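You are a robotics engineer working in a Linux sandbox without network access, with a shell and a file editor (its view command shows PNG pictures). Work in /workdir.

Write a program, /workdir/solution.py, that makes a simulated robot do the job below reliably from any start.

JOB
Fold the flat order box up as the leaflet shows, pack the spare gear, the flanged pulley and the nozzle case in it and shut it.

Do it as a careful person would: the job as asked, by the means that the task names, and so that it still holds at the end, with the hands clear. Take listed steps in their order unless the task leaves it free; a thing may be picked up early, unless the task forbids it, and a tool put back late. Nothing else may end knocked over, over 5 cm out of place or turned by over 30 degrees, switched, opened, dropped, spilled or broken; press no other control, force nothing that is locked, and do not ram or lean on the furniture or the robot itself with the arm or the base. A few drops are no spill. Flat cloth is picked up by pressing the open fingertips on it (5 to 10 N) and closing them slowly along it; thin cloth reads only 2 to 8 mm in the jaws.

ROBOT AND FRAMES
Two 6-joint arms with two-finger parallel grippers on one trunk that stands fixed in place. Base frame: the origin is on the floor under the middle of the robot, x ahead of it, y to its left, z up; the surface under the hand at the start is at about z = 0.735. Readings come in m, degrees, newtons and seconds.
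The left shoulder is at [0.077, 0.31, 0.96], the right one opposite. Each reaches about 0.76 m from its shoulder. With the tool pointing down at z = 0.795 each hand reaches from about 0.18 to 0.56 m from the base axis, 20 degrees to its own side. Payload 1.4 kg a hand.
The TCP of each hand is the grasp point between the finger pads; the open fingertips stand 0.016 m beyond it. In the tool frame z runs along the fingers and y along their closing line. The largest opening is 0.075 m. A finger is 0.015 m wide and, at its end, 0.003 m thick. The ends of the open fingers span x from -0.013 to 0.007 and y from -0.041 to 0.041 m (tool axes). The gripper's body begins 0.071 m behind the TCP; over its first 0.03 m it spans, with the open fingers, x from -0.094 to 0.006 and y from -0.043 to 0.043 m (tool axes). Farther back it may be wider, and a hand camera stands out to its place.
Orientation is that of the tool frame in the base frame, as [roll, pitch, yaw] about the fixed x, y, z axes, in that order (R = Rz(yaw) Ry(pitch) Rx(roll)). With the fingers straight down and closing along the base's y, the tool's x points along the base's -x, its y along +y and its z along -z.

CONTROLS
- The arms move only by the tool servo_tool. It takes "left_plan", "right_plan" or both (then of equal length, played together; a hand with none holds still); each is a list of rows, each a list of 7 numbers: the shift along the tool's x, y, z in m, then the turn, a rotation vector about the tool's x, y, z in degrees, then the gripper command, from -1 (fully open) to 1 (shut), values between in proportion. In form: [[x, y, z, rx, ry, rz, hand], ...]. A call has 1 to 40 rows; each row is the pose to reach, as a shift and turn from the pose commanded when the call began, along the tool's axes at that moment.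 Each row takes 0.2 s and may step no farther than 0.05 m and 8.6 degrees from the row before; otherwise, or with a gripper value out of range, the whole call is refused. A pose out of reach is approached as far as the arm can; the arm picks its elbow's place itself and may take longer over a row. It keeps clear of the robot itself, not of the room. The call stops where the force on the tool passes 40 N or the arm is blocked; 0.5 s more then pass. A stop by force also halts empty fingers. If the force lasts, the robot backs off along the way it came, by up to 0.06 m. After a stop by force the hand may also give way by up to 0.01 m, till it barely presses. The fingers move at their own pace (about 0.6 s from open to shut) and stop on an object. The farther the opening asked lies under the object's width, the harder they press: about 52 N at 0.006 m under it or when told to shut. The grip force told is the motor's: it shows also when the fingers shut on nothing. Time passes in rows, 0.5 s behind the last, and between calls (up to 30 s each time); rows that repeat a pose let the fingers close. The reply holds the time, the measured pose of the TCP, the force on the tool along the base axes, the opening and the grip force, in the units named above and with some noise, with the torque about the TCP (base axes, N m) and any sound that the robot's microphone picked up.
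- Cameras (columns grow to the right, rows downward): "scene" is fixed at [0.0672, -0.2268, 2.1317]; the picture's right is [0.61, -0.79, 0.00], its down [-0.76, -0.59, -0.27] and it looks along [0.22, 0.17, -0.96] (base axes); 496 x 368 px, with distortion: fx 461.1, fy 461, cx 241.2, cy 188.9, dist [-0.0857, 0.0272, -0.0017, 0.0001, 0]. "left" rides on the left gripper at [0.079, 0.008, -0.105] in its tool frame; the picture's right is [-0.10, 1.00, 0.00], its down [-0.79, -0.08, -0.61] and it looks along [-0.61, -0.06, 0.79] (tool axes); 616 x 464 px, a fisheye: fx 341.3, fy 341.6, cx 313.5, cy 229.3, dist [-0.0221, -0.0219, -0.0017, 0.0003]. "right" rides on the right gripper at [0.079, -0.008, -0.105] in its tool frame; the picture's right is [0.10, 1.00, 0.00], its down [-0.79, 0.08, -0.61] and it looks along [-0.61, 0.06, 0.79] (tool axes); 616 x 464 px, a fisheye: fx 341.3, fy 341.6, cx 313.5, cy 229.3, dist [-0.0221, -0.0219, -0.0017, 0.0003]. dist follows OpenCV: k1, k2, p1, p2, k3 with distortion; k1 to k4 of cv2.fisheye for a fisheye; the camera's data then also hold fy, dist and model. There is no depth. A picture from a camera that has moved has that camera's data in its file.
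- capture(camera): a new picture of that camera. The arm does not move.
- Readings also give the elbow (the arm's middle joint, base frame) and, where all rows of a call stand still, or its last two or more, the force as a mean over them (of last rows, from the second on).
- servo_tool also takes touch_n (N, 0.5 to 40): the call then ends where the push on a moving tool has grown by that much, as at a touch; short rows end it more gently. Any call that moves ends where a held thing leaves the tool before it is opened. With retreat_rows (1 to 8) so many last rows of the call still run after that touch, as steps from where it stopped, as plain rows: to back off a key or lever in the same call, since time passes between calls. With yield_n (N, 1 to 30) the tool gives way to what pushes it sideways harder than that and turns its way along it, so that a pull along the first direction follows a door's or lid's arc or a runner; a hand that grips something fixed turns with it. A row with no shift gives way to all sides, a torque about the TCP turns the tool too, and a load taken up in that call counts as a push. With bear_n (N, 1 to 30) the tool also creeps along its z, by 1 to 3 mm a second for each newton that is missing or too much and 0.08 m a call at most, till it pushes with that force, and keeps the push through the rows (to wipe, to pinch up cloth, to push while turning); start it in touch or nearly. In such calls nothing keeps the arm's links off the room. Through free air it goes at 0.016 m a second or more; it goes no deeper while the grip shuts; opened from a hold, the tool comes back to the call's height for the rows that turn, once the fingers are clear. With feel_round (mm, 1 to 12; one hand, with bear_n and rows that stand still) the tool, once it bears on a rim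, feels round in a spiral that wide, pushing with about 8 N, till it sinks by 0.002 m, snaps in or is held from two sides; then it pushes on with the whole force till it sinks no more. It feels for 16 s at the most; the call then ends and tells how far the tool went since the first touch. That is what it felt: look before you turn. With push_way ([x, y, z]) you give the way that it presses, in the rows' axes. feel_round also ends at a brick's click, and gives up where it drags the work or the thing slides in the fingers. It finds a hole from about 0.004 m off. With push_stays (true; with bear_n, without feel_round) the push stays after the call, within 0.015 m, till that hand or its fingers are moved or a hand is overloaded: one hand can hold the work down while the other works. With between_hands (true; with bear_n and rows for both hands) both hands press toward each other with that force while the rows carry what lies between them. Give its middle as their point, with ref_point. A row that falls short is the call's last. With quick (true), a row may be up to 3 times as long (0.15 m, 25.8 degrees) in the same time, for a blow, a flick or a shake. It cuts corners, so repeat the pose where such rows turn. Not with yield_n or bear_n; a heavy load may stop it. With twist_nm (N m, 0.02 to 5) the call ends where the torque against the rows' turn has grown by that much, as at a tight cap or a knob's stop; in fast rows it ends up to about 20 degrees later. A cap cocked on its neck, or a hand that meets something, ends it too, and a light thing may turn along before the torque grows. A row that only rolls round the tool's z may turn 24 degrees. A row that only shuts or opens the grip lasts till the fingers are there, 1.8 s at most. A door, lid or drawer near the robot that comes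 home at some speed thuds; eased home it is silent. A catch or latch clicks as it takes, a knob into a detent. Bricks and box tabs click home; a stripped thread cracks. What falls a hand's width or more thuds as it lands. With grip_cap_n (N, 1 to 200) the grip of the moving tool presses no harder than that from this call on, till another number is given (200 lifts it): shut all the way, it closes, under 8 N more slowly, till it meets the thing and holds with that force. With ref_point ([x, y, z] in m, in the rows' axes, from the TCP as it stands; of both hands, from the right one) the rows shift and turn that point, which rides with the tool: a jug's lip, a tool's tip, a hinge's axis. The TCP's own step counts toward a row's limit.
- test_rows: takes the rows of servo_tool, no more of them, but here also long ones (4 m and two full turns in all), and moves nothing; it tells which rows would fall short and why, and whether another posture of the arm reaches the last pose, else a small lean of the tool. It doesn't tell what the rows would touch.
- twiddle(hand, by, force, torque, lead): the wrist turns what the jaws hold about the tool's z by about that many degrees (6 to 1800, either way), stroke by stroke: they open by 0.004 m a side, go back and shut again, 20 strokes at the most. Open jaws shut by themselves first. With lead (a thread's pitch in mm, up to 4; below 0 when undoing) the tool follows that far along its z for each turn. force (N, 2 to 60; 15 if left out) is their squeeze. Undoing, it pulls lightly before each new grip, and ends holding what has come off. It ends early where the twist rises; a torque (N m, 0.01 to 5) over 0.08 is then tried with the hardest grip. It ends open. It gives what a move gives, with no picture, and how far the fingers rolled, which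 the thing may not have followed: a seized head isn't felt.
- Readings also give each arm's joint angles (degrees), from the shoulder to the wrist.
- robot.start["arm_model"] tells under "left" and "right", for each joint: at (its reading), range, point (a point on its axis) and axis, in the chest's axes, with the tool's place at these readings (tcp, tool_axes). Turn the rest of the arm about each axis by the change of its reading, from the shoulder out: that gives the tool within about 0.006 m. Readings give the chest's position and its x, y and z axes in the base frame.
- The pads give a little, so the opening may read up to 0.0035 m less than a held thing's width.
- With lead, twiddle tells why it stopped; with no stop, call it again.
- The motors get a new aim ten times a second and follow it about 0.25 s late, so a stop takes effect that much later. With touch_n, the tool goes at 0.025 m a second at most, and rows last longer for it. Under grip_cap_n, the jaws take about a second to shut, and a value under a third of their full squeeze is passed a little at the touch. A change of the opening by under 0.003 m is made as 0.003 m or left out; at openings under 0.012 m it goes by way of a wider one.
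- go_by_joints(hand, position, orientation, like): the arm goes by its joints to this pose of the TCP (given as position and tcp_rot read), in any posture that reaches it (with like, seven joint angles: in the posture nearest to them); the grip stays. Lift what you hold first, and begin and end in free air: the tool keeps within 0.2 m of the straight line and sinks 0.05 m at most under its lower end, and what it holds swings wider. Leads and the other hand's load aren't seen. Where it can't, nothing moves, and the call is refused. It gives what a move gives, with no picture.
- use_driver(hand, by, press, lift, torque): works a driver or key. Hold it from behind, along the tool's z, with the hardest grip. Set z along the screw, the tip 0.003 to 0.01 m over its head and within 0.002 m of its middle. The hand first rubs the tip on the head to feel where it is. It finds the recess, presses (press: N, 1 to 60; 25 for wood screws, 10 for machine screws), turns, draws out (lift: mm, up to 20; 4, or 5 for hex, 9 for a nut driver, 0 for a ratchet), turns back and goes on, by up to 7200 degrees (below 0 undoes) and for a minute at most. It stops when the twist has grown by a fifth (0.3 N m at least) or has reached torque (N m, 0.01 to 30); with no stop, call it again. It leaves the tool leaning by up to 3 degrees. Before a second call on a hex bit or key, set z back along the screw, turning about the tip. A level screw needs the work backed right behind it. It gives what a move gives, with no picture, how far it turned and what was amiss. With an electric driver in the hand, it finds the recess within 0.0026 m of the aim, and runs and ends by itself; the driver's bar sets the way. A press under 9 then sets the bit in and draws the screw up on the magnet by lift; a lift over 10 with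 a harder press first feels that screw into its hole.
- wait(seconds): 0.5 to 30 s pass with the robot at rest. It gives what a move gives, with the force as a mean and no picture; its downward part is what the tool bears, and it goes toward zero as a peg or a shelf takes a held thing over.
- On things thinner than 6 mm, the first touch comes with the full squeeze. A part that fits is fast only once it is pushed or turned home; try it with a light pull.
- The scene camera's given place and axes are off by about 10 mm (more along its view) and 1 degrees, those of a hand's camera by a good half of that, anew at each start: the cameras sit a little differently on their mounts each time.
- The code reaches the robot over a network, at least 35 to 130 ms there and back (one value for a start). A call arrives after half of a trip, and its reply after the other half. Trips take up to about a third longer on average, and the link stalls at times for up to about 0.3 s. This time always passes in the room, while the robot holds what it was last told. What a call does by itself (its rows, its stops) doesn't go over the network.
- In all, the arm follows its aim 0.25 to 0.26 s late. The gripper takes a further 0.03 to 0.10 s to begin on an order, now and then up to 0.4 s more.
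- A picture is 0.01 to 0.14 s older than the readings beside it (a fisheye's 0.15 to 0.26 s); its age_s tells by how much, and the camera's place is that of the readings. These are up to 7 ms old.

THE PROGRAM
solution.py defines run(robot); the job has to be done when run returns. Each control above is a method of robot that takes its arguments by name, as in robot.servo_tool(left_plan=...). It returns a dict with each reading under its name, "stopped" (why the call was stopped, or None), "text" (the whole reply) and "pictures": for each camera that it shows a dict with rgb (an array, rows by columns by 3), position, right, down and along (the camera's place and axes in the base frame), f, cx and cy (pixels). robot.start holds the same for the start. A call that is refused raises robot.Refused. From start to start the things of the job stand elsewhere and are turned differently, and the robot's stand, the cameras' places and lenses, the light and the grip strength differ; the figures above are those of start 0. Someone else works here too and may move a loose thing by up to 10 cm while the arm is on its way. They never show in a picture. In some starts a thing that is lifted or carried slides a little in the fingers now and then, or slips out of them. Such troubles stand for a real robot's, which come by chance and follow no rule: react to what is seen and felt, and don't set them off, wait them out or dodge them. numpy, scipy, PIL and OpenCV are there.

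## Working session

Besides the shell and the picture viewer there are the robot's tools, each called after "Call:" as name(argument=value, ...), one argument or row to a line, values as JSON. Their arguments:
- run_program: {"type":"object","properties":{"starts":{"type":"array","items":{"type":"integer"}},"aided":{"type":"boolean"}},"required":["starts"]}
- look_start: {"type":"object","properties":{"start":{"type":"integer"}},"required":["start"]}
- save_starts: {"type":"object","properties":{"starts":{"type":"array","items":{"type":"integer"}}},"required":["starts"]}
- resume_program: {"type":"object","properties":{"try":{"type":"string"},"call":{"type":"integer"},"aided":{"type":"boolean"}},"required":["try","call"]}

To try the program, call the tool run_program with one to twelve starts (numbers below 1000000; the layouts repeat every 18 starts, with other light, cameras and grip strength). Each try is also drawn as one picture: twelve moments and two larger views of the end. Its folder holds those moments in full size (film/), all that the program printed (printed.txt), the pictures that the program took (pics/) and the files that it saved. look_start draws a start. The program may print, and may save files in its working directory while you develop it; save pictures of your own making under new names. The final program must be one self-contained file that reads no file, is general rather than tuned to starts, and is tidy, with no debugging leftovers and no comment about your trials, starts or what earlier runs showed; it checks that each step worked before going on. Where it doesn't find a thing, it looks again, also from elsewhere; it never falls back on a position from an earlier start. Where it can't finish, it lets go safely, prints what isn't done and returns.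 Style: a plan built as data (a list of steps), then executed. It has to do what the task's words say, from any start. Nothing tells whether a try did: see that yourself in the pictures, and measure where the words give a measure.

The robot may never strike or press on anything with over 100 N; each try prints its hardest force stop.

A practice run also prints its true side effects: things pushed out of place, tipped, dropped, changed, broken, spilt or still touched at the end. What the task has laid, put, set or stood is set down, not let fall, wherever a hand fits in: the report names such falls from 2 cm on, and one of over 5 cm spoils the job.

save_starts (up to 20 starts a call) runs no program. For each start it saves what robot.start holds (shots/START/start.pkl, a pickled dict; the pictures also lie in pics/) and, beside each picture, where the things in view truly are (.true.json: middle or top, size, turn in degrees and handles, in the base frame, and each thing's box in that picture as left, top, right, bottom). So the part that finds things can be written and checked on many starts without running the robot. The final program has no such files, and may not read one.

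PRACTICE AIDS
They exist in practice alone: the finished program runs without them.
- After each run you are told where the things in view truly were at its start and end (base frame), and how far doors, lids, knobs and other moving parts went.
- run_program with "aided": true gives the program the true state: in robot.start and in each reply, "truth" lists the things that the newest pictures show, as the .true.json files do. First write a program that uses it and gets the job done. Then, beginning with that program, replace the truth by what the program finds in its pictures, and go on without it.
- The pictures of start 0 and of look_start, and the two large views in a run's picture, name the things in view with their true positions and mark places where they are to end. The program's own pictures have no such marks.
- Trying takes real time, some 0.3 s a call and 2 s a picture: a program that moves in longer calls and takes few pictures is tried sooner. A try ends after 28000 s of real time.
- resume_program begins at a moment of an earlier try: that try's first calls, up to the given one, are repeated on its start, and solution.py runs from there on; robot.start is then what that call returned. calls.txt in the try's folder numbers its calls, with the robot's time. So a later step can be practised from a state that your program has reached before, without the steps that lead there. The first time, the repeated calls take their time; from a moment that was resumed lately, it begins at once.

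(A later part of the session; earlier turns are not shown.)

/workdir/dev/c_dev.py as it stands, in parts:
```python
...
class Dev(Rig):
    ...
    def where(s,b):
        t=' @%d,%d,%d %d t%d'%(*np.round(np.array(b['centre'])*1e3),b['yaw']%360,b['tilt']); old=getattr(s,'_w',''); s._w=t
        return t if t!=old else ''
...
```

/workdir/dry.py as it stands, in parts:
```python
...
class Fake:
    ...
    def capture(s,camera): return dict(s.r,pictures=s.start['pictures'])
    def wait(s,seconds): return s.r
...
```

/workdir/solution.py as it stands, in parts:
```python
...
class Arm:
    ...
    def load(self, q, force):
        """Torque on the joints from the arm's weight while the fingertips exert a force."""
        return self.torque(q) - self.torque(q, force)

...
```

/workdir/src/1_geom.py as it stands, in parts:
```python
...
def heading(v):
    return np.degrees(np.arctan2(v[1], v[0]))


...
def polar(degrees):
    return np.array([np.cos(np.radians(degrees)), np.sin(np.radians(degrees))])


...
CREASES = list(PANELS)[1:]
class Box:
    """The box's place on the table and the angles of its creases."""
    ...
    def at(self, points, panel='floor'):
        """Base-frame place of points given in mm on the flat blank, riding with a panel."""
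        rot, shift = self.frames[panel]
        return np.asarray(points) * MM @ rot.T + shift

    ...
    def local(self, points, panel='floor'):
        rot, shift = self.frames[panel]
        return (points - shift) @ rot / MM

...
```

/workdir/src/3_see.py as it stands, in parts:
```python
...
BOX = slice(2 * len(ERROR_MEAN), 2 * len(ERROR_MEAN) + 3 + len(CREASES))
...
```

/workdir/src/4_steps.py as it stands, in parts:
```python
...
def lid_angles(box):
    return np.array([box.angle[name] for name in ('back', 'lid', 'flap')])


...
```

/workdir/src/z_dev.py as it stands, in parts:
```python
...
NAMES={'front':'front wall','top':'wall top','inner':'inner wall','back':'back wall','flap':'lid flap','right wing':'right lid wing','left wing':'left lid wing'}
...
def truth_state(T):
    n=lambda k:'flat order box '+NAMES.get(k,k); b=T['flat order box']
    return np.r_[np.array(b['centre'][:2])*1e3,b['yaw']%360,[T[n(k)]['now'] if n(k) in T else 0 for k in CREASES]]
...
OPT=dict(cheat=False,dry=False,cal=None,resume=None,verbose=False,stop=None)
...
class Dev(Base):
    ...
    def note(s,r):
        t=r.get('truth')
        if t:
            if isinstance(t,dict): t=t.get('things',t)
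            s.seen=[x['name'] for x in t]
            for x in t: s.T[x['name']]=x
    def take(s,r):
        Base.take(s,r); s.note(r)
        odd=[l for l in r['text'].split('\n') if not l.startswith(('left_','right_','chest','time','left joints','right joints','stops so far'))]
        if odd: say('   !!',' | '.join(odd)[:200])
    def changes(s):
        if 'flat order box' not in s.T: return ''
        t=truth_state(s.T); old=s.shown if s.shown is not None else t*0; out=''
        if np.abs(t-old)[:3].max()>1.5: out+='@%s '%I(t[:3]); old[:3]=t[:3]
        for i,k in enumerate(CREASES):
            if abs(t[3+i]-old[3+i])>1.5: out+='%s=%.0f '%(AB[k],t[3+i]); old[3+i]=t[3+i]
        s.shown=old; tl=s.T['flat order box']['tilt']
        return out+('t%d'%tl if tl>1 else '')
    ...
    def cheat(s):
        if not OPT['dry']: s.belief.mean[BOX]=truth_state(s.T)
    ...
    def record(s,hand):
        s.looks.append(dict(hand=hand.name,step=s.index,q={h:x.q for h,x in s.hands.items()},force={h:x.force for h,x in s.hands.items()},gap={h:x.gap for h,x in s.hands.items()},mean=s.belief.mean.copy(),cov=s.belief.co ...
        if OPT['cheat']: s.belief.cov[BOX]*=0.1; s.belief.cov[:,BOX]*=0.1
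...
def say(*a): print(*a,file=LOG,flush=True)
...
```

```bash
cd /workdir; cat src/5_plan.py src/z_dev.py b.py dry.py
```

```text
# ---------------------------------------------------------------- packing

def grasp_pose(centre, base, across, tilt):
    """Fingers round a part that lies at the height base, closing along the heading across."""
    rot = attitude(across - 90, tilt)
    return Way(np.r_[centre[:2], base + 0.009] + rot[:, 2] * (0.007 - sole(rot)) / -rot[2, 2], rot)


def pack(job, name, spot):
    """Pick a part up with the left hand and set it down on a spot of the box's floor."""
    hand, size, height = job.left, PARTS[name][0], TABLE + 0.1
    job.park(job.right)
    job.release(hand)
    centre, base, yaw = job.find(name)

    def goal(across, tilt):
        return grasp_pose(job.box.at([*spot, 0]), TABLE + CARD * MM, across, tilt)

    radial = heading(centre - hand.arm.points[0])
    grips = (yaw, yaw + 180) if size > 0.05 else (radial + 70, radial + 90, radial + 110)
    turns = (0, 180) if size > 0.05 else (-180, -200, -160)
    grip, tilt, turned = job.choose(
        hand, product(grips, range(0, 35, 5), turns),
        lambda grip, tilt, turned: [way.up(lift) for lift in (0, 0.08) for way in
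                                    (grasp_pose(centre, base, grip, tilt), goal(job.box.yaw + turned, tilt))],
        cost=lambda grip, tilt, turned: 0.1 * tilt + 0.05 * abs(turned % 180 - 90 * (turned % 180 > 0)), enough=12)
    job.travel(hand, grasp_pose(centre, base, grip, tilt).back(0.04).but(width=OPEN), height, settle=1)
    centre, base, yaw = job.find(name, near=True)
    job.move(hand, grasp_pose(centre, base, grip, tilt).but(pace=0.008), Way(width=0, rows=4))
    down = goal(job.box.yaw + turned, tilt)
    job.travel(hand, down.back(0.025), height, settle=2)
    job.move(hand, down.but(pace=0.006), Way(force=-3 * Z, rows=2), Way(width=size + 0.012, force=SLACK, rows=3))
    job.move(hand, down.back(0.03), down.back(0.03).up(0.05).but(width=OPEN))
    job.look(hand)
    job.find(name, near=True)


# ---------------------------------------------------------------- the robot at work

PARKS = {'left': Way(np.array([0.33, 0.28, 0.92]), attitude(-5, 5), OPEN),
         'right': Way(np.array([0.27, -0.44, 0.95]), attitude(-30), OPEN)}
PARTS = {'spare gear': (0.043,), 'flanged pulley': (0.044,), 'nozzle case': (0.06,)}


class Job(Rig):
    """The arms, what they hold and what is known."""

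    def __init__(self, robot):
        super().__init__(robot)
        self.belief, self.holds, self.parts = Belief(), {}, {}

    @property
    def box(self):
        return Box(self.belief.mean[BOX])

    def other(self, hand):
        return self.left if hand is self.right else self.right

    def expect(self, angles=(), place=None, shift=2.5, loosen=()):
        """Note what a step should have brought about: {crease: (angle, spread)}, and the box's new place."""
        for name, (angle, spread) in dict(angles).items():
            self.belief.reset([ANGLE[name]], angle, spread)
        for name, spread in dict(loosen).items():
            self.belief.loosen(ANGLE[name], spread)
        if place is not None:
            self.belief.mean[BOX][:3] += self.box.offset(place)
        self.belief.loosen(BOX.start + np.arange(3), shift * np.array([1, 1, 0.5]))

    def choose(self, hand, options, poses, cost=lambda *option: 0, enough=20):
        """The option whose poses leave the arm the most room."""
        others = self.other(hand).arm.hull(self.other(hand).q)
        rooms = {option: min(enough, *(hand.arm.ease(way.tip, way.rot, others) for way in poses(*option)))
                 for option in options}
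        option = max(rooms, key=lambda option: rooms[option] + 3 * min(0, rooms[option] - 8) - cost(*option))
        room = rooms[option]
        self.chosen = room, option
        return option

    def near(self, hand, way, height=None, within=0.012):
        """Go to a pose near the work and look from there."""
        before = self.box
        self.holds.pop(hand, None)
        self.travel(hand, way, height or before.top() + 0.035)
        self.look(hand)
        if np.linalg.norm(self.box.local(before.at([90, 75, 0])) - [90, 75, 0]) * MM > within:
            raise Trouble('the box has moved')

    def view(self, hand, panel):
        self.look(hand)

    def release(self, hand):
        """Take a hand off what it holds."""
        held = self.holds.pop(hand, 'park')
        if held in ('wall', 'side'):
            self.move(hand, Way(width=0.036, force=SLACK, rows=4), hand.way().back(0.06))
        elif held != 'park':
            self.move(hand, Way(force=SLACK), hand.way().up(0.05))
        if held == 'side':
            angle = self.box.angle['right side']
            self.expect({'right side': (angle if angle > 82 else 0.3 * angle + 21, 10)}, shift=4)
            self.look(hand)
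        elif held != 'park':
            self.expect()

    def park(self, hand):
        if self.holds.get(hand) != 'park':
            self.release(hand)
            self.travel(hand, PARKS[hand.name], TABLE + 0.1 if hand is self.left else self.box.top() + 0.035)
            self.holds[hand] = 'park'

    def bring(self, place):
        """See to it that the box lies at a place."""
        for _ in range(4):
            if np.all(np.abs(self.box.offset(place)) < [12, 12, 6]):
                return
            if self.box.angle['front'] > 80:
                carry_tray(self, place)
            elif self.box.angle['right side'] > 25:
                carry_blank(self, place)
            else:
                slide_blank(self, place)
        raise Trouble('the box does not come to its place')


# ---------------------------------------------------------------- the plan

@dataclass
class Step:
    name: str
    place: tuple
    action: object
    args: tuple
    done: object
    tries: int = 3


def reaches(panel, angle):
    return lambda job: rise(job.box, panel) >= angle


def packed(name):
    return lambda job: name in job.parts and np.all(np.abs(job.box.local(job.parts[name][0])[:2]) < [70, 55])


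NEAR, ASKEW, SQUARE, WINGS, FACING = (462, -180), (440, -185, 140), (400, -156, 195), (440, -125, 133), (395, -100, 174)
HOLD_LEFT, HOLD_RIGHT = ((-60, -160, CARD), 50, 45), ((68, -160, CARD), 75, 48, 45)

PLAN = [
    Step('start the right side', NEAR, prise, ('right side',), reaches('right side', 29), 5),
    Step('start the left side', ASKEW, prise, ('left side',), reaches('left side', 29), 5),
    Step('fold the left side up', SQUARE, fold_side, ('left side',), reaches('left side', 84)),
    Step('fold the right side up', SQUARE, fold_side, ('right side',), reaches('right side', 84)),
    Step('fold the right front ear in', SQUARE, fold_ear, ('right front ear', 0, -1, 158, HOLD_LEFT),
         reaches('right front ear', 77)),
    Step('fold the right back ear in', SQUARE, fold_ear, ('right back ear', 0, 1, 160, HOLD_LEFT),
         reaches('right back ear', 81)),
    Step('fold the left back ear in', SQUARE, fold_ear, ('left back ear', -5, 1, 156, HOLD_LEFT),
         reaches('left back ear', 81)),
    Step('fold the left front ear in', SQUARE, fold_ear, ('left front ear', -7, -1, 152, HOLD_RIGHT),
         reaches('left front ear', 75)),
    Step('start the inner wall', SQUARE, prise, ('top',), reaches('top', 9)),
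    Step('curl the inner wall up', SQUARE, curl_front, (), reaches('top', 48)),
    Step('lift the front wall', SQUARE, lift_front, (), reaches('front', 27)),
    Step('roll the front wall over the ears', SQUARE, roll_front, (), reaches('top', 160)),
    Step('press the tabs home', SQUARE, seat_tabs, (), lambda job: job.clicks >= 2),
    Step('raise the back wall and the lid', SQUARE, raise_lid, (),
         lambda job: lid_angles(job.box)[:2].sum() > 58),
    Step('fold the right wing in', WINGS, fold_wing, ('right wing',), reaches('right wing', 62)),
    Step('fold the left wing in', WINGS, fold_wing, ('left wing',), reaches('left wing', 62)),
    Step('set the left wing', WINGS, nip_wing, ('left wing',), reaches('left wing', 88)),
    Step('set the right wing', WINGS, nip_wing, ('right wing',), reaches('right wing', 88)),
    Step('fold the flap', FACING, fold_flap, (), reaches('flap', 44)),
    Step('pack the spare gear', FACING, pack, ('spare gear', (42, 27)), packed('spare gear')),
    Step('pack the flanged pulley', FACING, pack, ('flanged pulley', (-42, 27)), packed('flanged pulley')),
    Step('pack the nozzle case', FACING, pack, ('nozzle case', (0, -24)), packed('nozzle case')),
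    Step('shut the lid', FACING, shut_lid, (), lambda job: lid_angles(job.box)[:2].sum() > 174),
]


def perform(job, step):
    for _ in range(step.tries):
        if step.done(job):
            return True
        job.bring(step.place)
        step.action(job, *step.args)
    return step.done(job)


def work(job, plan):
    for index, step in enumerate(plan):
        if not perform(job, step):
            return plan[index:]
    job.park(job.left)
    job.park(job.right)
    return []


# ================================================================ development harness
import pickle,time,traceback
np.set_printoptions(precision=1,suppress=True,linewidth=200)
NAMES={'front':'front wall','top':'wall top','inner':'inner wall','back':'back wall','flap':'lid flap','right wing':'right lid wing','left wing':'left lid wing'}
AB=dict(zip(CREASES,'f t i b l fl rs rfe rbe rw ls lfe lbe lw'.split()))
def truth_state(T):
    n=lambda k:'flat order box '+NAMES.get(k,k); b=T['flat order box']
    return np.r_[np.array(b['centre'][:2])*1e3,b['yaw']%360,[T[n(k)]['now'] if n(k) in T else 0 for k in CREASES]]
I=lambda v:','.join('%d'%round(x) for x in v)
OPT=dict(cheat=False,dry=False,cal=None,resume=None,verbose=False,stop=None)
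class Count:
    def __init__(s,r): s.r=r; s.n=0; s.start=r.start; s.Refused=r.Refused
    def __getattr__(s,k):
        def f(**a): s.n+=1; return getattr(s.r,k)(**a)
        return f
Base=Job
class Dev(Base):
    def __init__(s,robot):
        s.T={}; s.seen=[]; s.looks=[]; s.index=0; s.shown=None
        if not OPT['resume']: Base.__init__(s,robot); s.note(robot.start); return
        d,H,bel,holds,robot.n=pickle.loads(OPT['resume']); s.__dict__.update(d); s.robot=robot; s.reply=robot.start; s.hands={}; s.looks=[]
        for h in HANDS:
            x=s.hands[h]=Hand.__new__(Hand); x.__dict__.update(H[h][0]); x.arm=Arm.__new__(Arm); x.arm.__dict__.update(H[h][1])
        s.left,s.right=s.hands['left'],s.hands['right']; s.belief=Belief(); s.belief.__dict__.update(bel); s.holds={s.hands[h]:v for h,v in holds.items()}
        s.take(robot.wait(seconds=0.5))
    def mark(s,name):
        d={k:v for k,v in s.__dict__.items() if k not in('robot','hands','left','right','belief','holds','reply','looks','last')}
        H={h:({k:v for k,v in x.__dict__.items() if k!='arm'},x.arm.__dict__) for h,x in s.hands.items()}
        pickle.dump((d,H,s.belief.__dict__,{h.name:v for h,v in s.holds.items()},s.robot.n),open('ck_%s.pkl'%name,'wb'))
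    def note(s,r):
        t=r.get('truth')
        if t:
            if isinstance(t,dict): t=t.get('things',t)
            s.seen=[x['name'] for x in t]
            for x in t: s.T[x['name']]=x
    def take(s,r):
        Base.take(s,r); s.note(r)
        odd=[l for l in r['text'].split('\n') if not l.startswith(('left_','right_','chest','time','left joints','right joints','stops so far'))]
        if odd: say('   !!',' | '.join(odd)[:200])
    def changes(s):
        if 'flat order box' not in s.T: return ''
        t=truth_state(s.T); old=s.shown if s.shown is not None else t*0; out=''
        if np.abs(t-old)[:3].max()>1.5: out+='@%s '%I(t[:3]); old[:3]=t[:3]
        for i,k in enumerate(CREASES):
            if abs(t[3+i]-old[3+i])>1.5: out+='%s=%.0f '%(AB[k],t[3+i]); old[3+i]=t[3+i]
        s.shown=old; tl=s.T['flat order box']['tilt']
        return out+('t%d'%tl if tl>1 else '')
    def send(s,plans,**kw):
        try: Base.send(s,plans,**kw)
        finally:
            if OPT['verbose']:
                for h in plans:
                    t=h.pose()[0]; b=s.box; say('    ',h.name[0],I(b.local(t)),'e',I(b.rot.T@(h.tip-t)*1e3),'F',I(b.rot.T@h.push()),'w%.0f'%(h.gap*1e3),s.changes())
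    def choose(s,hand,*a,**k):
        o=Base.choose(s,hand,*a,**k); (OPT['dry'] or OPT['verbose'] or s.chosen[0]<3) and say('   #',hand.name,'%.0f'%s.chosen[0],I(o)); return o
    def cheat(s):
        if not OPT['dry']: s.belief.mean[BOX]=truth_state(s.T)
    def look(s,hand,*a,**k):
        if not OPT['cheat']: return Base.look(s,hand,*a,**k)
        s.note(s.robot.capture(camera=hand.name)); s.record(hand); s.cheat(); OPT['dry'] or say('  look',hand.name[0],s.changes())
    def record(s,hand):
        s.looks.append(dict(hand=hand.name,step=s.index,q={h:x.q for h,x in s.hands.items()},force={h:x.force for h,x in s.hands.items()},gap={h:x.gap for h,x in s.hands.items()},mean=s.belief.mean.copy(),cov=s.belief.cov.copy(),T=dict(s.T),seen=s.seen,n=s.robot.n))
        if OPT['cheat']: s.belief.cov[BOX]*=0.1; s.belief.cov[:,BOX]*=0.1
    def find(s,name,near=False):
        if OPT['dry'] and near and name in s.parts and s.left.tip[1]<0: s.T[name]['centre']=[*s.left.tip[:2]+[0.01,-0.01],0.747]; s.T[name]['centre'][:2]=s.box.origin[:2]
        if near: s.look(s.left)
        t=s.T[name]; s.parts[name]=r=np.array(t['centre']),t['centre'][2]-0.008,t['yaw']; return r
LOG=open('log.txt','w')
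def say(*a): print(*a,file=LOG,flush=True)
plain=perform
def perform(job,step):
    job.index=PLAN.index(step); job.mark('%02d'%job.index); say('%02d %s (call %d, %ds)'%(job.index,step.name,job.robot.n,job.reply['time']),job.changes())
    if job.index==OPT['stop']: raise Trouble('stop')
    return plain(job,step)
def run(robot):
    job=Dev(Count(robot))
    try:
        if OPT['cheat'] and not OPT['resume']:
            job.belief.mean[BOX]=truth_state(job.T)
            key=min(OPT['cal'],key=lambda k:np.linalg.norm(np.subtract(k,robot.start['right_position'])))
            for h in HANDS: job.belief.mean[ARM[h]]=OPT['cal'][key][h]; job.hands[h].learn(np.array(OPT['cal'][key][h]))
        say('LEFT',[s.name for s in work(job,PLAN[job.index:])][:1],job.changes())
    except Exception as e:
        say('TROUBLE',e if isinstance(e,Trouble) else ' '.join(l.strip() for l in traceback.format_exc().split('\n') if l.strip(' ~^'))[-420:],job.changes()); OPT['dry'] or robot.capture(camera='scene')
    pickle.dump(job.looks,open('looks.pkl','wb'))
# b.py [key=value ...] [resume=RUN:START:STEP] : build solution.py for development; "final" builds the plain program
import sys,glob,pickle
src=''.join(open(f).read() for f in sorted(glob.glob('/workdir/src/[0-9]_*.py')))
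if sys.argv[1:]!=['final']:
    src+=open('/workdir/src/z_dev.py').read(); o={}
    for a in sys.argv[1:]:
        k,v=a.split('=',1)
        if k=='resume':
            r,s,m=v.split(':'); f=glob.glob('/workdir/runs/%03d_start%s/ck_%s.pkl'%(int(r),s or '*',m))[0]; o[k]=open(f,'rb').read(); print(f.split('/')[-2],'call',pickle.loads(o[k])[-1])
        elif k=='extra': src+=open(v).read()
        else: o[k]=eval(v)
    if o.get('cheat'):
        o['cal']={tuple(map(float,pickle.load(open('/workdir/shots/%d/start.pkl'%s,'rb'))['right_position'])):{h:[round(float(x),3) for x in e] for h,e in pickle.load(open('/workdir/dev/cal_%d.pkl'%s,'rb')).items()} for s in(3,7,12)}
    src+='OPT.update(%r)\n'%o
open('/workdir/solution.py','w').write(src)
import sys,pickle,json,os,numpy as np
os.makedirs('/tmp/dry',exist_ok=True); os.chdir('/tmp/dry')
N={'__name__':'__main__'}; exec(open('/workdir/solution.py').read(),N)
from scipy.spatial.transform import Rotation
S=int(sys.argv[1]) if len(sys.argv)>1 else 3
T={}; exec(open('/workdir/dev/tools.py').read(),T)
class Fake:
    class Refused(Exception): pass
    def __init__(s):
        s.start=pickle.load(open('/workdir/shots/%d/start.pkl'%S,'rb')); s.start['truth']=sum((json.load(open('/workdir/shots/%d/pics/000_%s.true.json'%(S,c)))['things'] for c in('scene','left','right')),[])
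        s.r=dict(s.start); s.r['text']='time'; s.r.pop('truth'); s.arm={h:N['Arm'](s.start,h) for h in N['HANDS']}; s.n=0
    def servo_tool(s,**k):
        s.r=dict(s.r); s.n+=1; near=99; bad=None; s.r['text']='time'
        for h in N['HANDS']:
            pl=k.get(h+'_plan')
            if not pl: continue
            p,R=N['read_pose'](s.r,h); q=np.array(s.r[h+'_joint angles'])[N['JOINTS']]
            for row in pl:
                o='left' if h=='right' else 'right'; ap=T['apart'](*sum(([q,0.04] if x==h else [np.array(s.r[o+'_joint angles'])[N['JOINTS']],s.r[o+'_gripper_width']] for x in('left','right')),[])); near=min(near,ap)
                row=np.array(row); p2=p+R@row[:3]; R2=R@N['from_vector'](row[3:6]); q,m=s.arm[h].solve(p2,R2,q)
                if m>1e-3 or (q<s.arm[h].low).any() or (q>s.arm[h].high).any(): bad=(h,(p2*1e3).round(),q.round())
            s.r[h+'_position']=p2; s.r[h+'_tcp_rot']=Rotation.from_matrix(R2).as_euler('xyz',degrees=True); s.r[h+'_joint angles']=np.insert(q,2,0); s.r[h+'_gripper_width']=max(0.009 if h=='left' else 0.003,(1-row[6])/2*0.075)
        if near<24: N['say']('   ** call',s.n,'apart %d'%near)
        if bad: N['say']('   ** out of reach',*bad)
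        return s.r
    def capture(s,camera): return dict(s.r,pictures=s.start['pictures'])
    def wait(s,seconds): return s.r
N['OPT'].update(dry=True,cheat=True,resume=None,verbose=False)
old=N['seat_tabs']
def seat(job): job.clicks=2; old(job)
for st in N['PLAN']:
    if st.action is old: st.action=seat
r=Fake(); N['run'](r); print('dry run: calls',r.n)
out=''
for l in open('log.txt'): out+=('\n'+l.split('(')[0][:30] if l[0]!=' ' and l[0].isdigit() else ' '+l.strip())
print(out)
```

```bash
cd /workdir; cat > /tmp/t1.py <<'E'
import pickle,numpy as np,os
os.chdir('/tmp')
N={'__name__':'__main__'}; exec(open('/workdir/solution.py').read(),N)
L=pickle.load(open('/workdir/runs/068_start7/looks.pkl','rb'))
print(len(L)); l=L[-1]
print(l['mean'][60:]); print(N['truth_state'](l['T'])); print(l['seen'])
E
python3 /tmp/t1.py; ls runs/068_start7 runs/068_start7/pics | head -120 | tr '\n' ' '; python3 dry.py 7 | tail -12
```

```text
51
[ 399.  -155.   193.    89.4   90.1   89.    36.    41.     0.    89.2   89.6   81.8    0.    89.2   89.6   83.9    0.1]
[ 401.  -154.   193.    89.5   91.    89.6   76.3   54.6   -0.4   89.2   89.6   83.7    0.    89.3   89.6   84.4    0.1]
['flat order box', 'spare gear', 'flat order box inside', 'flanged pulley', 'nozzle case', 'flat order box inner wall', 'flat order box front wall', 'flat order box wall top', 'flat order box right front ear', 'flat order box left front ear', 'flat order box lid flap', 'flat order box right side', 'flat order box left side', 'flat order box right back ear', 'flat order box right lid wing', 'flat order box left back ear']
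runs/068_start7: calls.txt ck_00.pkl ck_01.pkl ck_02.pkl ck_03.pkl ck_04.pkl ck_05.pkl ck_06.pkl ck_07.pkl ck_08.pkl ck_09.pkl ck_10.pkl ck_11.pkl ck_12.pkl ck_13.pkl ck_14.pkl film film.png log.txt looks.pkl pics printed.txt solution.py  runs/068_start7/pics: 000_left.json 000_left.png 000_right.json 000_right.png 000_scene.json 000_scene.png 004_right.json 004_right.png 008_right.json 008_right.png 011_right.json 011_right.png 022_right.json 022_right.png 024_right.json 024_right.png 033_right.json 033_right.png 035_right.json 035_right.png 044_right.json 044_right.png 046_right.json 046_right.png 056_right.json 056_right.png 058_right.json 058_right.png 068_right.json 068_right.png 071_right.json 071_right.png 081_right.json 081_right.png 084_right.json 084_right.png 093_right.json 093_right.png 096_right.json 096_right.png 105_left.json 105_left.png 109_right.json 109_right.png 111_right.json 111_right.png 128_right.json 128_right.png 131_right.json 131_right.png 139_right.json 139_right.png 141_right.json 141_right.png 150_right.json 150_right.png 154_left.json 154_left.png 157_right.json 157_right.png 162_right.json 162_right.png 164_right.json 164_right.png 169_right.json 169_right.png 171_right.json 171_right.png 176_right.json 176_right.png 178_right.json 178_right.png 183_right.json 183_right.png 186_left.json 186_left.png 189_right.json 189_right.png 194_right.json 194_right.png 198_right.json 198_right.png 205_right.json 205_right.png 207_right.json 207_right.png 214_right.json 214_right.png 216_right.json 216_right.png 220_left.json 220_left.png 227_left.json 227_left.png 11 roll the front wall over th ** call 119 apart 18 ** call 120 apart 13 ** call 121 apart 18 ** call 122 apart 17 ** call 123 apart 20 ** call 124 apart 20 ** call 125 apart 21 ** call 126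 apart 20
12 press the tabs home  ** call 131 apart 19 # left 18 180,20,90
13 raise the back wall and the # right 18 50,-45,1 ** call 146 apart 21
14 fold the right wing in  # right 15 8,-1
15 fold the left wing in  # right 15 8,1
16 set the left wing 
17 set the right wing 
18 fold the flap  # right 14 0,-55,1
19 pack the spare gear  # left 12 49,15,-180
20 pack the flanged pulley  # left 12 51,30,-180
21 pack the nozzle case  # left 12 88,25,180
22 shut the lid  LEFT []
```

```bash
cd /workdir; python3 - <<'E'
s=open('src/z_dev.py').read()
s=s.replace("""        if not OPT['dry']: s.belief.mean[BOX]=truth_state(s.T)
""","""        if OPT['dry']: return
        t=truth_state(s.T); ok=np.r_[['flat order box' in s.seen]*3,['flat order box '+NAMES.get(k,k) in s.seen for k in CREASES]]
        s.belief.mean[BOX]=np.where(ok,t,s.belief.mean[BOX])
""")
s=s.replace("""s.record(hand); s.cheat(); OPT""","""n=s.robot.n; seen=s.seen
        if s.index>=13: s.note(s.robot.capture(camera='scene')); s.seen=seen+s.seen
        s.record(hand); s.looks[-1]['n']=n; s.cheat(); OPT""")
s=s.replace("""        s.take(robot.wait(seconds=0.5))
""","""        s.take(robot.wait(seconds=0.5))
        if OPT['cheat']: s.note(robot.capture(camera='scene')); s.cheat()
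""")
open('src/z_dev.py','w').write(s)
E
python3 b.py cheat=1 verbose=1 resume=68:7:14; sed -n 236,240p runs/068_start7/calls.txt | cut -c1-100
```

```text
068_start7 call 238
236 492.3 s servo_tool
237 494.6 s servo_tool
238 494.6 s capture
239 499.3 s servo_tool
240 499.4 s capture
```

Call:
resume_program(
  try="068_start7",
  call=238,
  aided=true,
)

```text
start 7: the program ran to its end; ended at 501 s after 4 calls; force stops 0; side effects: order box front is still touched; order box inner is still touched; picture: runs/069_start7/film.png
truly, at the start (base frame, m): flat order box middle [0.505, -0.191, 0.736], turned 164.0 degrees; spare gear middle [0.437, 0.154, 0.754], turned -96.0 degrees; flat order box inside top [0.505, -0.193, 0.738], turned 164.0 degrees; flanged pulley middle [0.52, 0.145, 0.754], turned -96.0 degrees; nozzle case middle [0.602, 0.135, 0.754], turned -92.0 degrees; flat order box right side middle [0.394, -0.16, 0.736], turned to 0.0 degrees (shut 90.0, open 0.0); order board middle [0.515, 0.145, 0.74], turned -96.0 degrees; flat order box right back ear middle [0.367, -0.256, 0.736], turned to 0.0 degrees (shut 90.0, open 0.0); flat order box right front ear middle [0.423, -0.061, 0.736], turned to -0.0 degrees (shut 90.0, open 0.0); flat order box right lid wing middle [0.349, -0.354, 0.736], turned to 0.0 degrees (shut 90.0, open 0.0); flat order box back wall middle [0.478, -0.288, 0.736], turned to -0.0 degrees (shut 90.0, open 0.0); flat order box front wall middle [0.533, -0.095, 0.736], turned to -0.0 degrees (shut 90.0, open 0.0); flat order box wall top middle [0.541, -0.068, 0.736], turned to -0.0 degrees (shut 90.0, open 0.0); flat order box inner wall middle [0.548, -0.042, 0.736], turned to 0.0 degrees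 (shut 90.0, open 0.0); flat order box lid middle [0.451, -0.38, 0.736], turned to 0.0 degrees (shut 90.0, open 0.0); flat order box left side middle [0.617, -0.223, 0.736], turned to 0.0 degrees (shut 90.0, open 0.0)
truly, at the end (base frame, m): flat order box middle [0.437, -0.126, 0.737], turned 133.0 degrees; spare gear middle [0.437, 0.154, 0.754], turned -96.0 degrees; flat order box inside top [0.436, -0.127, 0.738], turned 133.0 degrees; flanged pulley middle [0.52, 0.145, 0.754], turned -96.0 degrees; nozzle case middle [0.602, 0.135, 0.754], turned -92.0 degrees; flat order box inner wall middle [0.488, -0.078, 0.761], turned to 89.6 degrees (shut 90.0, open 0.0); flat order box front wall middle [0.493, -0.074, 0.761], turned to 89.5 degrees (shut 90.0, open 0.0); flat order box wall top middle [0.491, -0.076, 0.784], turned to 91.0 degrees (shut 90.0, open 0.0); flat order box right front ear middle [0.448, -0.03, 0.761], turned to 89.6 degrees (shut 90.0, open 0.0); flat order box left front ear middle [0.533, -0.122, 0.761], turned to 89.6 degrees (shut 90.0, open 0.0); flat order box lid flap middle [0.319, -0.236, 0.918], turned to -0.4 degrees (shut 90.0, open 0.0); flat order box right side middle [0.374, -0.059, 0.761], turned to 89.3 degrees (shut 90.0, open 0.0); flat order box left side middle [0.5, -0.193, 0.761], turned to 89.3 degrees (shut 90.0, open 0.0); flat order box right back ear middle [0.337, -0.131, 0.761], turned to 83.7 degrees (shut 90.0, open 0.0); flat order box left lid wing middle [0.408, -0.297, 0.834], turned to 0.1 degrees (shut 90.0, open 0.0); flat order box left back ear middle [0.426, -0.225, 0.761], turned to 84.3 degrees (shut 90.0, open 0.0)
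truly, parts that move: flat order box right side turns from 90 (shut) to 0 (open) degrees: 0 at the start, 0 to 153.2 on the way, 89.3 at the end; flat order box right back ear turns from 90 (shut) to 0 (open) degrees: 0 at the start, -43.5 to 158.9 on the way, 83.7 at the end; flat order box right front ear turns from 90 (shut) to 0 (open) degrees: -0 at the start, -43.1 to 157.5 on the way, 89.6 at the end; flat order box right lid wing turns from 90 (shut) to 0 (open) degrees: 0 at the start, 0 to 0 on the way, 0 at the end; flat order box back wall turns from 90 (shut) to 0 (open) degrees: -0 at the start, -1 to 76.3 on the way, 76.3 at the end; flat order box front wall turns from 90 (shut) to 0 (open) degrees: -0 at the start, -7.5 to 90.5 on the way, 89.5 at the end; flat order box wall top turns from 90 (shut) to 0 (open) degrees: -0 at the start, -0.2 to 98.4 on the way, 91 at the end; flat order box inner wall turns from 90 (shut) to 0 (open) degrees: 0 at the start, -0.6 to 100.9 on the way, 89.6 at the end
```

```bash
cd /workdir; cat runs/069_start7/log.txt; grep -n "raise the back" -A14 runs/068_start7/log.txt | head -20; python3 dev/mont.py 2>&1 | tail -1; cat dev/mont.py
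```

```text
14 fold the right wing in (call 240, 495s) 
     l -105,-56,21 e -3,0,1 F 0,-1,-7 w9 @437,-126,133 
   # right -99 15,1
TROUBLE the right hand cannot reach [ 0.4 -0.   0.9] 
257:13 raise the back wall and the lid (call 225, 467s) 
258-     l 23,-70,64 e 0,-3,-3 F -1,0,-1 w40 
259-  look l 
260-     l 0,-71,21 e 0,-2,1 F 0,0,-1 w9 @399,-157,193 
261-   # right 17 50,-45,1
262-     r 83,257,210 e -1,1,-2 F 2,1,3 w70 
263-     l 0,-84,19 e 0,-1,2 F 2,-3,4 w9 @396,-144,193 t32
264-     l 1,-85,20 e -1,0,2 F 2,-4,4 w9 @395,-142,193 t32
265-     r 52,232,190 e -2,2,-3 F 0,1,2 w2 fl=13 t32
266-     l 1,-72,21 e -1,-1,1 F 1,-1,-2 w9 @400,-155,193 l=20 fl=1 t2
267-     r 50,229,148 e 0,-5,2 F 1,0,2 w2 t2
268-     r 50,60,213 e 0,0,-3 F -6,-2,-5 w2 b=76 l=23 fl=-9 t2
269-     r 48,82,171 e 2,1,3 F 0,-2,-8 w2 l=94 fl=-15 
270-     r 50,118,194 e 0,1,3 F 5,-1,7 w2 l=55 fl=-1 rbe=84 
271-     r 51,117,245 e -1,2,2 F 4,-1,6 w40 
IndexError: list index out of range
import sys,cv2,glob,numpy as np
# usage: mont.py run [cols] [filter...]   montage of the program's pictures
run=glob.glob('/workdir/runs/%03d_*'%int(sys.argv[1]))[0]; cols=int(sys.argv[2]) if len(sys.argv)>2 else 3
f=[x for x in sorted(glob.glob(run+'/pics/*.png')) if '/000_' not in x]
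if len(sys.argv)>3:
    a=sys.argv[3]
    if ':' in a: i,j=a.split(':'); f=f[int(i or 0):int(j) if j else None]
    else: f=[x for x in f if any(k in x.split('/')[-1] for k in sys.argv[3:])]
ims=[]
for n in f:
    im=cv2.imread(n)
    if 'scene' not in n: im=im[::-1,::-1]
    im=cv2.resize(im,(616,464)).copy(); cv2.putText(im,n.split('/')[-1][:-4],(5,455),0,0.7,(0,255,255),2); ims.append(im)
while len(ims)%cols: ims.append(ims[0]*0)
m=np.vstack([np.hstack(ims[i:i+cols]) for i in range(0,len(ims),cols)])
s=min(1,1850/m.shape[1],1400/m.shape[0]); cv2.imwrite('/workdir/m0.png',cv2.resize(m,None,fx=s,fy=s,interpolation=cv2.INTER_AREA))
```

View /workdir/runs/069_start7/film.png

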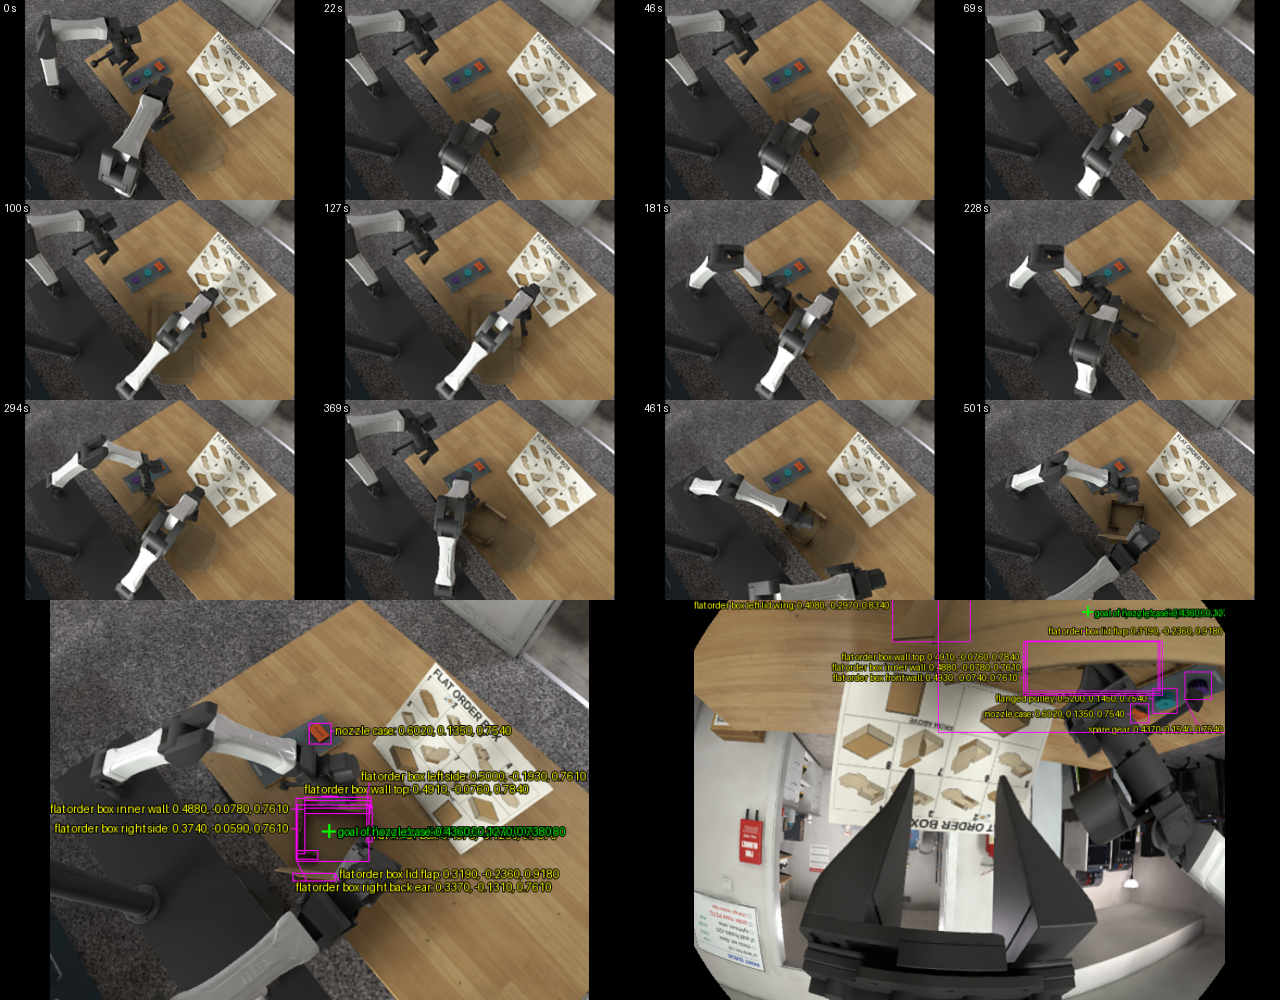

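```bash
cd /workdir; python3 - <<'E'
s=open('src/z_dev.py').read()
s=s.replace("""        t=truth_state(s.T); ok=np.r_[['flat order box' in s.seen]*3,['flat order box '+NAMES.get(k,k) in s.seen for k in CREASES]]
        s.belief.mean[BOX]=np.where(ok,t,s.belief.mean[BOX])
""","""        t,ok=fresh_truth(s.T,s.seen); s.belief.mean[BOX]=np.where(ok,t,s.belief.mean[BOX])
""")
s=s.replace("I=lambda v:","""def fresh_truth(T,seen):
    t=truth_state(T); ok=np.r_[['flat order box' in seen]*3,['flat order box '+NAMES.get(k,k) in seen for k in CREASES]]
    if ok[8] and not(ok[6] and ok[7]):
        y,z=Box(t).local(np.array(T['flat order box lid flap']['centre']))[1:]-[76.5,1.5]
        if z>15:
            a,b=141.8+19.6*polar(t[8])[0],19.6*polar(t[8])[1]; L=np.hypot(a,b); D=np.hypot(y,z)
            bend=np.degrees(np.arccos(np.clip((D*D-48**2-L*L)/(2*48*L),-1,1)))
            if not ok[6]: t[6]=heading([y,z])-heading([48+L*polar(bend)[0],L*polar(bend)[1]])
            if not ok[7]: t[7]=heading(np.array([y,z])-48*polar(t[6]))-heading([a,b])-t[6]
            ok[6]=ok[7]=True
    return t,ok
I=lambda v:""")
s=s.replace("OPT['dry'] or say('  look',hand.name[0],s.changes())","OPT['dry'] or say('  look',hand.name[0],s.changes(),I(lid_angles(s.box)) if s.index>12 else '')")
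open('src/z_dev.py','w').write(s)
E
python3 b.py cheat=1 verbose=1 resume=68:7:14
```

```text
068_start7 call 238
```

Call:
resume_program(
  try="068_start7",
  call=238,
  aided=true,
)

```text
start 7: the program ran to its end; ended at 578 s after 40 calls; force stops 0; side effects: order box front is still touched; order box inner is still touched; picture: runs/070_start7/film.png
truly, at the start (base frame, m): flat order box middle [0.505, -0.191, 0.736], turned 164.0 degrees; spare gear middle [0.437, 0.154, 0.754], turned -96.0 degrees; flat order box inside top [0.505, -0.193, 0.738], turned 164.0 degrees; flanged pulley middle [0.52, 0.145, 0.754], turned -96.0 degrees; nozzle case middle [0.602, 0.135, 0.754], turned -92.0 degrees; flat order box right side middle [0.394, -0.16, 0.736], turned to 0.0 degrees (shut 90.0, open 0.0); order board middle [0.515, 0.145, 0.74], turned -96.0 degrees; flat order box right back ear middle [0.367, -0.256, 0.736], turned to 0.0 degrees (shut 90.0, open 0.0); flat order box right front ear middle [0.423, -0.061, 0.736], turned to -0.0 degrees (shut 90.0, open 0.0); flat order box right lid wing middle [0.349, -0.354, 0.736], turned to 0.0 degrees (shut 90.0, open 0.0); flat order box back wall middle [0.478, -0.288, 0.736], turned to -0.0 degrees (shut 90.0, open 0.0); flat order box front wall middle [0.533, -0.095, 0.736], turned to -0.0 degrees (shut 90.0, open 0.0); flat order box wall top middle [0.541, -0.068, 0.736], turned to -0.0 degrees (shut 90.0, open 0.0); flat order box inner wall middle [0.548, -0.042, 0.736], turned to 0.0 degrees (shut 90.0, open 0.0); flat order box lid middle [0.451, -0.38, 0.736], turned to 0.0 degrees (shut 90.0, open 0.0); flat order box left side middle [0.617, -0.223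, 0.736], turned to 0.0 degrees (shut 90.0, open 0.0)
truly, at the end (base frame, m): flat order box middle [0.432, -0.124, 0.738], turned 130.0 degrees; spare gear middle [0.437, 0.154, 0.754], turned -96.0 degrees; flat order box inside top [0.431, -0.125, 0.739], turned 130.0 degrees; flanged pulley middle [0.52, 0.145, 0.754], turned -96.0 degrees; nozzle case middle [0.602, 0.135, 0.754], turned -92.0 degrees; flat order box inner wall middle [0.487, -0.079, 0.761], turned to 89.2 degrees (shut 90.0, open 0.0); flat order box front wall middle [0.492, -0.074, 0.761], turned to 89.5 degrees (shut 90.0, open 0.0); flat order box wall top middle [0.489, -0.076, 0.784], turned to 91.4 degrees (shut 90.0, open 0.0); flat order box right front ear middle [0.449, -0.029, 0.761], turned to 89.6 degrees (shut 90.0, open 0.0); flat order box left front ear middle [0.529, -0.125, 0.761], turned to 89.6 degrees (shut 90.0, open 0.0); flat order box left lid wing middle [0.403, -0.282, 0.84], turned to 32.3 degrees (shut 90.0, open 0.0); flat order box lid flap middle [0.315, -0.222, 0.923], turned to -2.1 degrees (shut 90.0, open 0.0); flat order box right side middle [0.374, -0.053, 0.762], turned to 89.3 degrees (shut 90.0, open 0.0); flat order box left side middle [0.491, -0.194, 0.762], turned to 89.3 degrees (shut 90.0, open 0.0); flat order box lid middle [0.331, -0.208, 0.835], turned to 44.6 degrees (shut 90.0, open 0.0); flat order box right back ear middle [0.333, -0.122, 0.763], turned to 84.0 degrees (shut 90.0, open 0.0)
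truly, parts that move: flat order box right side turns from 90 (shut) to 0 (open) degrees: 0 at the start, 0 to 89.3 on the way, 89.3 at the end; flat order box right back ear turns from 90 (shut) to 0 (open) degrees: 0 at the start, 0 to 84 on the way, 84 at the end; flat order box right front ear turns from 90 (shut) to 0 (open) degrees: -0 at the start, -0 to 89.6 on the way, 89.6 at the end; flat order box right lid wing turns from 90 (shut) to 0 (open) degrees: 0 at the start, -0.4 to 151.3 on the way, 78.7 at the end; flat order box back wall turns from 90 (shut) to 0 (open) degrees: -0 at the start, -0 to 31.2 on the way, 30.9 at the end; flat order box front wall turns from 90 (shut) to 0 (open) degrees: -0 at the start, -0 to 89.7 on the way, 89.5 at the end; flat order box wall top turns from 90 (shut) to 0 (open) degrees: -0 at the start, -0 to 91.4 on the way, 91.4 at the end; flat order box inner wall turns from 90 (shut) to 0 (open) degrees: 0 at the start, 0 to 89.6 on the way, 89.2 at the end
```

```bash
cd /workdir; cat runs/070_start7/log.txt
```

```text
14 fold the right wing in (call 240, 495s) b=31 
     l -106,-55,22 e -2,-1,0 F 0,-1,-7 w9 @438,-126,133 
   # right 15 8,-1
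     r 123,157,164 e -1,0,6 F -2,-1,-4 w60 l=44 
  look r  35,44,0
     r 114,137,125 e 1,0,6 F -1,-1,-4 w2 l=48 
     r 66,126,130 e -5,1,4 F -2,0,8 w2 @434,-126,131 l=45 fl=-15 rw=151 
     r 88,111,185 e -2,-2,7 F 0,0,3 w15 l=43 fl=0 rw=79 
  look r  39,43,0
15 fold the left wing in (call 249, 519s) 
   # right 15 8,1
     r -121,134,179 e 0,1,0 F -1,0,4 w60 
  look r  39,43,0
     r -114,130,133 e -1,-1,2 F 0,0,3 w2 l=49 
     r -62,122,134 e 1,-4,3 F 0,-1,0 w2 l=51 fl=-17 lw=152 
     r -85,103,189 e 0,-2,5 F 1,0,0 w15 l=43 fl=-4 lw=79 
  look r  39,43,-4
16 set the left wing (call 257, 537s) 
     r -111,126,183 e -1,1,-1 F 0,0,4 w46 
  look r  39,43,-4
     r -59,130,134 e -10,-5,3 F -2,0,5 w2 l=49 fl=-2 lw=45 
     r -111,124,189 e -2,-2,3 F 0,1,8 w47 l=45 lw=62 
  look r  40,45,-2
     r -113,120,182 e 0,1,0 F 0,0,1 w47 
  look r  40,45,-2
     r -88,126,136 e 20,-6,2 F 4,-2,1 w2 @428,-120,126 l=53 lw=6 
     r -111,119,191 e -1,-2,2 F 0,0,7 w46 @431,-123,128 l=44 lw=32 
  look r  39,44,-2
     r -111,127,181 e -1,-1,0 F 0,0,4 w46 
  look r  38,44,-2
     r -60,127,134 e -8,-3,2 F -2,0,3 w2 @432,-124,130 l=49 lw=28 
     r -110,123,190 e -3,-2,2 F 0,0,8 w47 l=45 lw=32 
  look r  38,45,-2
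LEFT ['set the left wing'] 
```

```bash
cd /workdir; ls dev | tr '\n' ' '; grep -ln "nip" dev/*.py runs/06[0-5]*/solution.py | tail; grep -n "def nip" -A28 $(grep -ln "def nip" runs/06[0-5]*/solution.py | tail -1)
```

```text
a_geom.py an1.py avg.npy avg.py b_ctrl.py c_dev.py cal3.py cal_12.pkl cal_3.pkl cal_3.py cal_7.pkl cam.py crop.py dry.py e_ops.py env.py fit0.py fr.py kfit.py kin.py l.sh l2.sh lib0.py m.sh mk.sh mont.py p1.py p10.py p2.py p3.py p4.py p5.py p6.py p7.py p8.py p9.py plot.py r.sh s1.py tips.py tools.py dev/e_ops.py
runs/062_start3/solution.py
runs/063_start3/solution.py
runs/064_start3/solution.py
runs/065_start3/solution.py
878:def nip_pose(b,p,px,pn,rho,w,lean=0):
879-    H,d,n,h=crease(b,p,0); up=b.way(Y,'lid'); r=np.radians(rho); c=d*np.sin(r)+n*np.cos(r); t=d*np.cos(r)-n*np.sin(r); l=np.radians(lean)
880-    z=-up*np.cos(l)-t*np.sin(l); x=-t*np.cos(l)+up*np.sin(l)
881-    return dict(tip=H+(up*35+d*px+n*pn-c*w/2+t*5.5)*MM,rot=np.array([x,np.cross(z,x),z]).T,width=w*MM)
882-NIP=[(20,31,10,46),(4,31,10,40),(-4,30,10,33),(-12,25,0,27),(-17,17,-4,19),(-20,8,0,10),(-20,3,0,0)]
883:def nip_wing(G,R,p):
884-    b=G.box; G.show=LSHOW; P=[nip_pose(b,p,*k) for k in NIP]; G.say('#nip',[round(R.arm.ease(k['tip'],k['rot'])) for k in P]); k=P[0]; G.tag='_'
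885-    G.travel(R,backed(k,0.04)['tip'],k['rot'],k['width'],height=TABLE+0.22,settle=1); G.move(R,Way(k['tip'],pace=0.01))
886-    for k in P[1:]: G.tag='_nip'; G.move(R,Way(**k,pace=0.006,rows=2)); report(G,R)
887-    G.move(R,*[Way(**k,pace=0.008,rows=2) for k in P[-2::-1]]); G.move(R,Way(R.tip+Z*0.045)); report(G,R); G.expect(b.bent({p:95}))
888-def wing_pose(b,p,a,lean,r=31,s=234):
889-    H,d,n,h=crease(b,p,0); up=b.way(Y,'lid'); d=turn(h,a)@d; l=np.radians(lean); z=-up*np.cos(l)-d*np.sin(l); x=up*np.sin(l)-d*np.cos(l)
890-    return dict(tip=H+(up*(s-195)+d*r)*MM,rot=np.array([x,np.cross(z,x),z]).T)
891-NIP=[(20,29,0,46,0),(4,29,0,46,0.5),(-8,28,0,46,1.7),(-22,26,0,44,2.6),(-24,24,0,25,2.6),(-24,14,0,15,1.5),(-24,3,0,0,0)]
892:def nip_wing(G,R,p):
893-    b=G.box; G.show=LSHOW; d=crease(b,p)[1]; P=[dict(nip_pose(b,p,*k[:4]),force=-d*k[4]) for k in NIP]; G.say('#nip',[round(R.arm.ease(k['tip'],k['rot'])) for k in P]); k=P[0]; G.tag='_'
894-    G.travel(R,backed(k,0.04)['tip'],k['rot'],k['width'],height=TABLE+0.22,settle=1); G.move(R,Way(k['tip'],pace=0.01))
895-    for k in P[1:]: G.tag='_nip'; G.move(R,Way(**k,pace=0.006,rows=2)); report(G,R)
896-    G.move(R,Way(rows=3)); report(G,R)
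897-    G.move(R,*[Way(**dict(k,force=[0,0,0]),pace=0.008,rows=2) for k in P[-2::-1]]); G.move(R,Way(R.tip+Z*0.045)); report(G,R); G.expect(b.bent({p:95}))
898-def fold_flap(G,R,top=122):
899-    b=G.box; a0=np.array([b.angle[n] for n in('back','lid','flap')]); G.show=LSHOW; O=G.left.arm.hull(G.left.q); path=[(12,12,top),(25,22,66)]
900-    m,o=choose(R,product((-30,0),(-45,-30,-15),(1,-1)),lambda *o:[backed(flap_pose(b,*a,*o),d) for a in(a0,*path) for d in(0,0.04)],lambda s,l,f:abs(l)*0.1+abs(s)*0.05,15,O); G.say('#flap',m,o)
901-    P=lambda a:flap_pose(b,*a,*o); k=P(a0); G.tag='_'; u=b.way(Y,'flap')
902-    G.travel(R,k['tip']+u*0.04,k['rot'],0.06,height=TABLE+0.22,settle=1); G.tag='_pinch'; G.move(R,Way(k['tip'],pace=0.01),Way(width=0,rows=4)); report(G,R)
903-    for c in path:
904-        G.tag='_flap'; G.move(R,*[Way(**P(a0+(c-a0)*t)) for t in np.linspace(0,1,8)[1:]]); report(G,R); a0=np.array(c)
905-    G.move(R,Way(width=0.05,rows=4)); G.move(R,Way(R.tip-R.rot[:,2]*0.045)); report(G,R); G.expect(b.bent({'flap':66,'back':30,'lid':32}))
906-def item_pose(c,z0,across,tilt,flip):
907-    """closing along the heading `across`, tilted toward across-90; the fingers' lowest point just over z0"""
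908-    rot=attitude(across-90,tilt,flip); mid=np.r_[c[:2],z0+0.009]
909-    return dict(tip=mid+rot[:,2]*(0.009-0.002-sole(rot))/-rot[2,2],rot=rot)
910-def pack(G,L,name,spot,size):
911-    b=G.box; T=G.T[name]; c=np.array(T['centre']); goal=b.at([*spot,0]); th=bearing(L,c)
912-    A=[T['yaw']+a for a in(0,180)] if size>0.05 else [th+90+a for a in(-20,0,20)]
913-    m,(a,t,a2)=choose(L,product(A,(0,5,10,15,20,25,30),(b.yaw,b.yaw+180)),lambda a,t,a2:[dict(k,tip=k['tip']+Z*h) for k in(item_pose(c,0.746,a,t,0),item_pose(goal,0.738,a2,t,0)) for h in(0,0.08)],lambda a,t,a2:t*0.1,12); G.say('#pack',m,a,t,a2)
914-    k=item_pose(c,0.746,a,t,0); G.tag='_'; G.travel(L,backed(k,0.03)['tip'],k['rot'],0.075,height=TABLE+0.11,settle=2); G.snap('left')
915-    G.tag='pick'; G.move(L,Way(k['tip'],pace=0.008),Way(width=0,rows=4)); k=item_pose(goal,0.738,a2,t,0)
916-    G.tag='carry'; G.travel(L,backed(k,0.025)['tip'],k['rot'],0,height=TABLE+0.09,settle=2)
917-    G.tag='set'; G.move(L,Way(k['tip'],pace=0.006),Way(force=[0,0,-3],rows=2),Way(width=size+0.012,force=[0,0,0],rows=3)); G.tag='_'; G.move(L,Way(backed(k,0.03)['tip']),Way(backed(k,0.03)['tip']+Z*0.05))
918-    G.snap('left'); G.say(name,I(G.box.local(np.array(G.T[name]['centre']))),G.T[name]['yaw']-b.yaw,G.T[name].get('tilt'))
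919-def press_pose(b,back,lid,tau,r=55,N=0,brace=0,w=0.062):
920-    c=b.bent({'back':back,'lid':lid}); T=turn(X,-tau); e=b.way(T@Y); z=b.way(T@-Z)
```

```bash
cd /workdir; python3 - <<'E'
s=open('src/z_dev.py').read()
a=s.index("    if ok[8] and not(ok[6]"); b=s.index("    return t,ok")
s=s[:a]+"""    P=[(k,m,np.array(T['flat order box '+NAMES.get(k,k)]['centre'])) for k,m in(('lid',(0,195.4,1.5)),('flap',(0,285.9,1.5)),('right wing',(106.3,195.3,1.5)),('left wing',(-106.3,195.3,1.5))) if 'flat order box '+NAMES.get(k,k) in seen]
    if P and max(p[2][2] for p in P)>0.75:
        from scipy.optimize import least_squares
        t0=t.copy(); t0[6]=t[6] if ok[6] else min(t[6],33) if t[7]<60 else 88
        def res(x):
            u=t.copy(); u[6:8]=x; b=Box(u); return np.r_[np.concatenate([(b.at(m,k)-c)*1e3 for k,m,c in P]),(x-t0[6:8])*np.where(ok[6:8],0.5,0.1)]
        t[6:8]=least_squares(res,t0[6:8]).x; ok[6]=ok[7]=True
"""+s[b:]
open('src/z_dev.py','w').write(s)
E
python3 b.py cheat=1 verbose=1 resume=68:7:14
```

```text
068_start7 call 238
```

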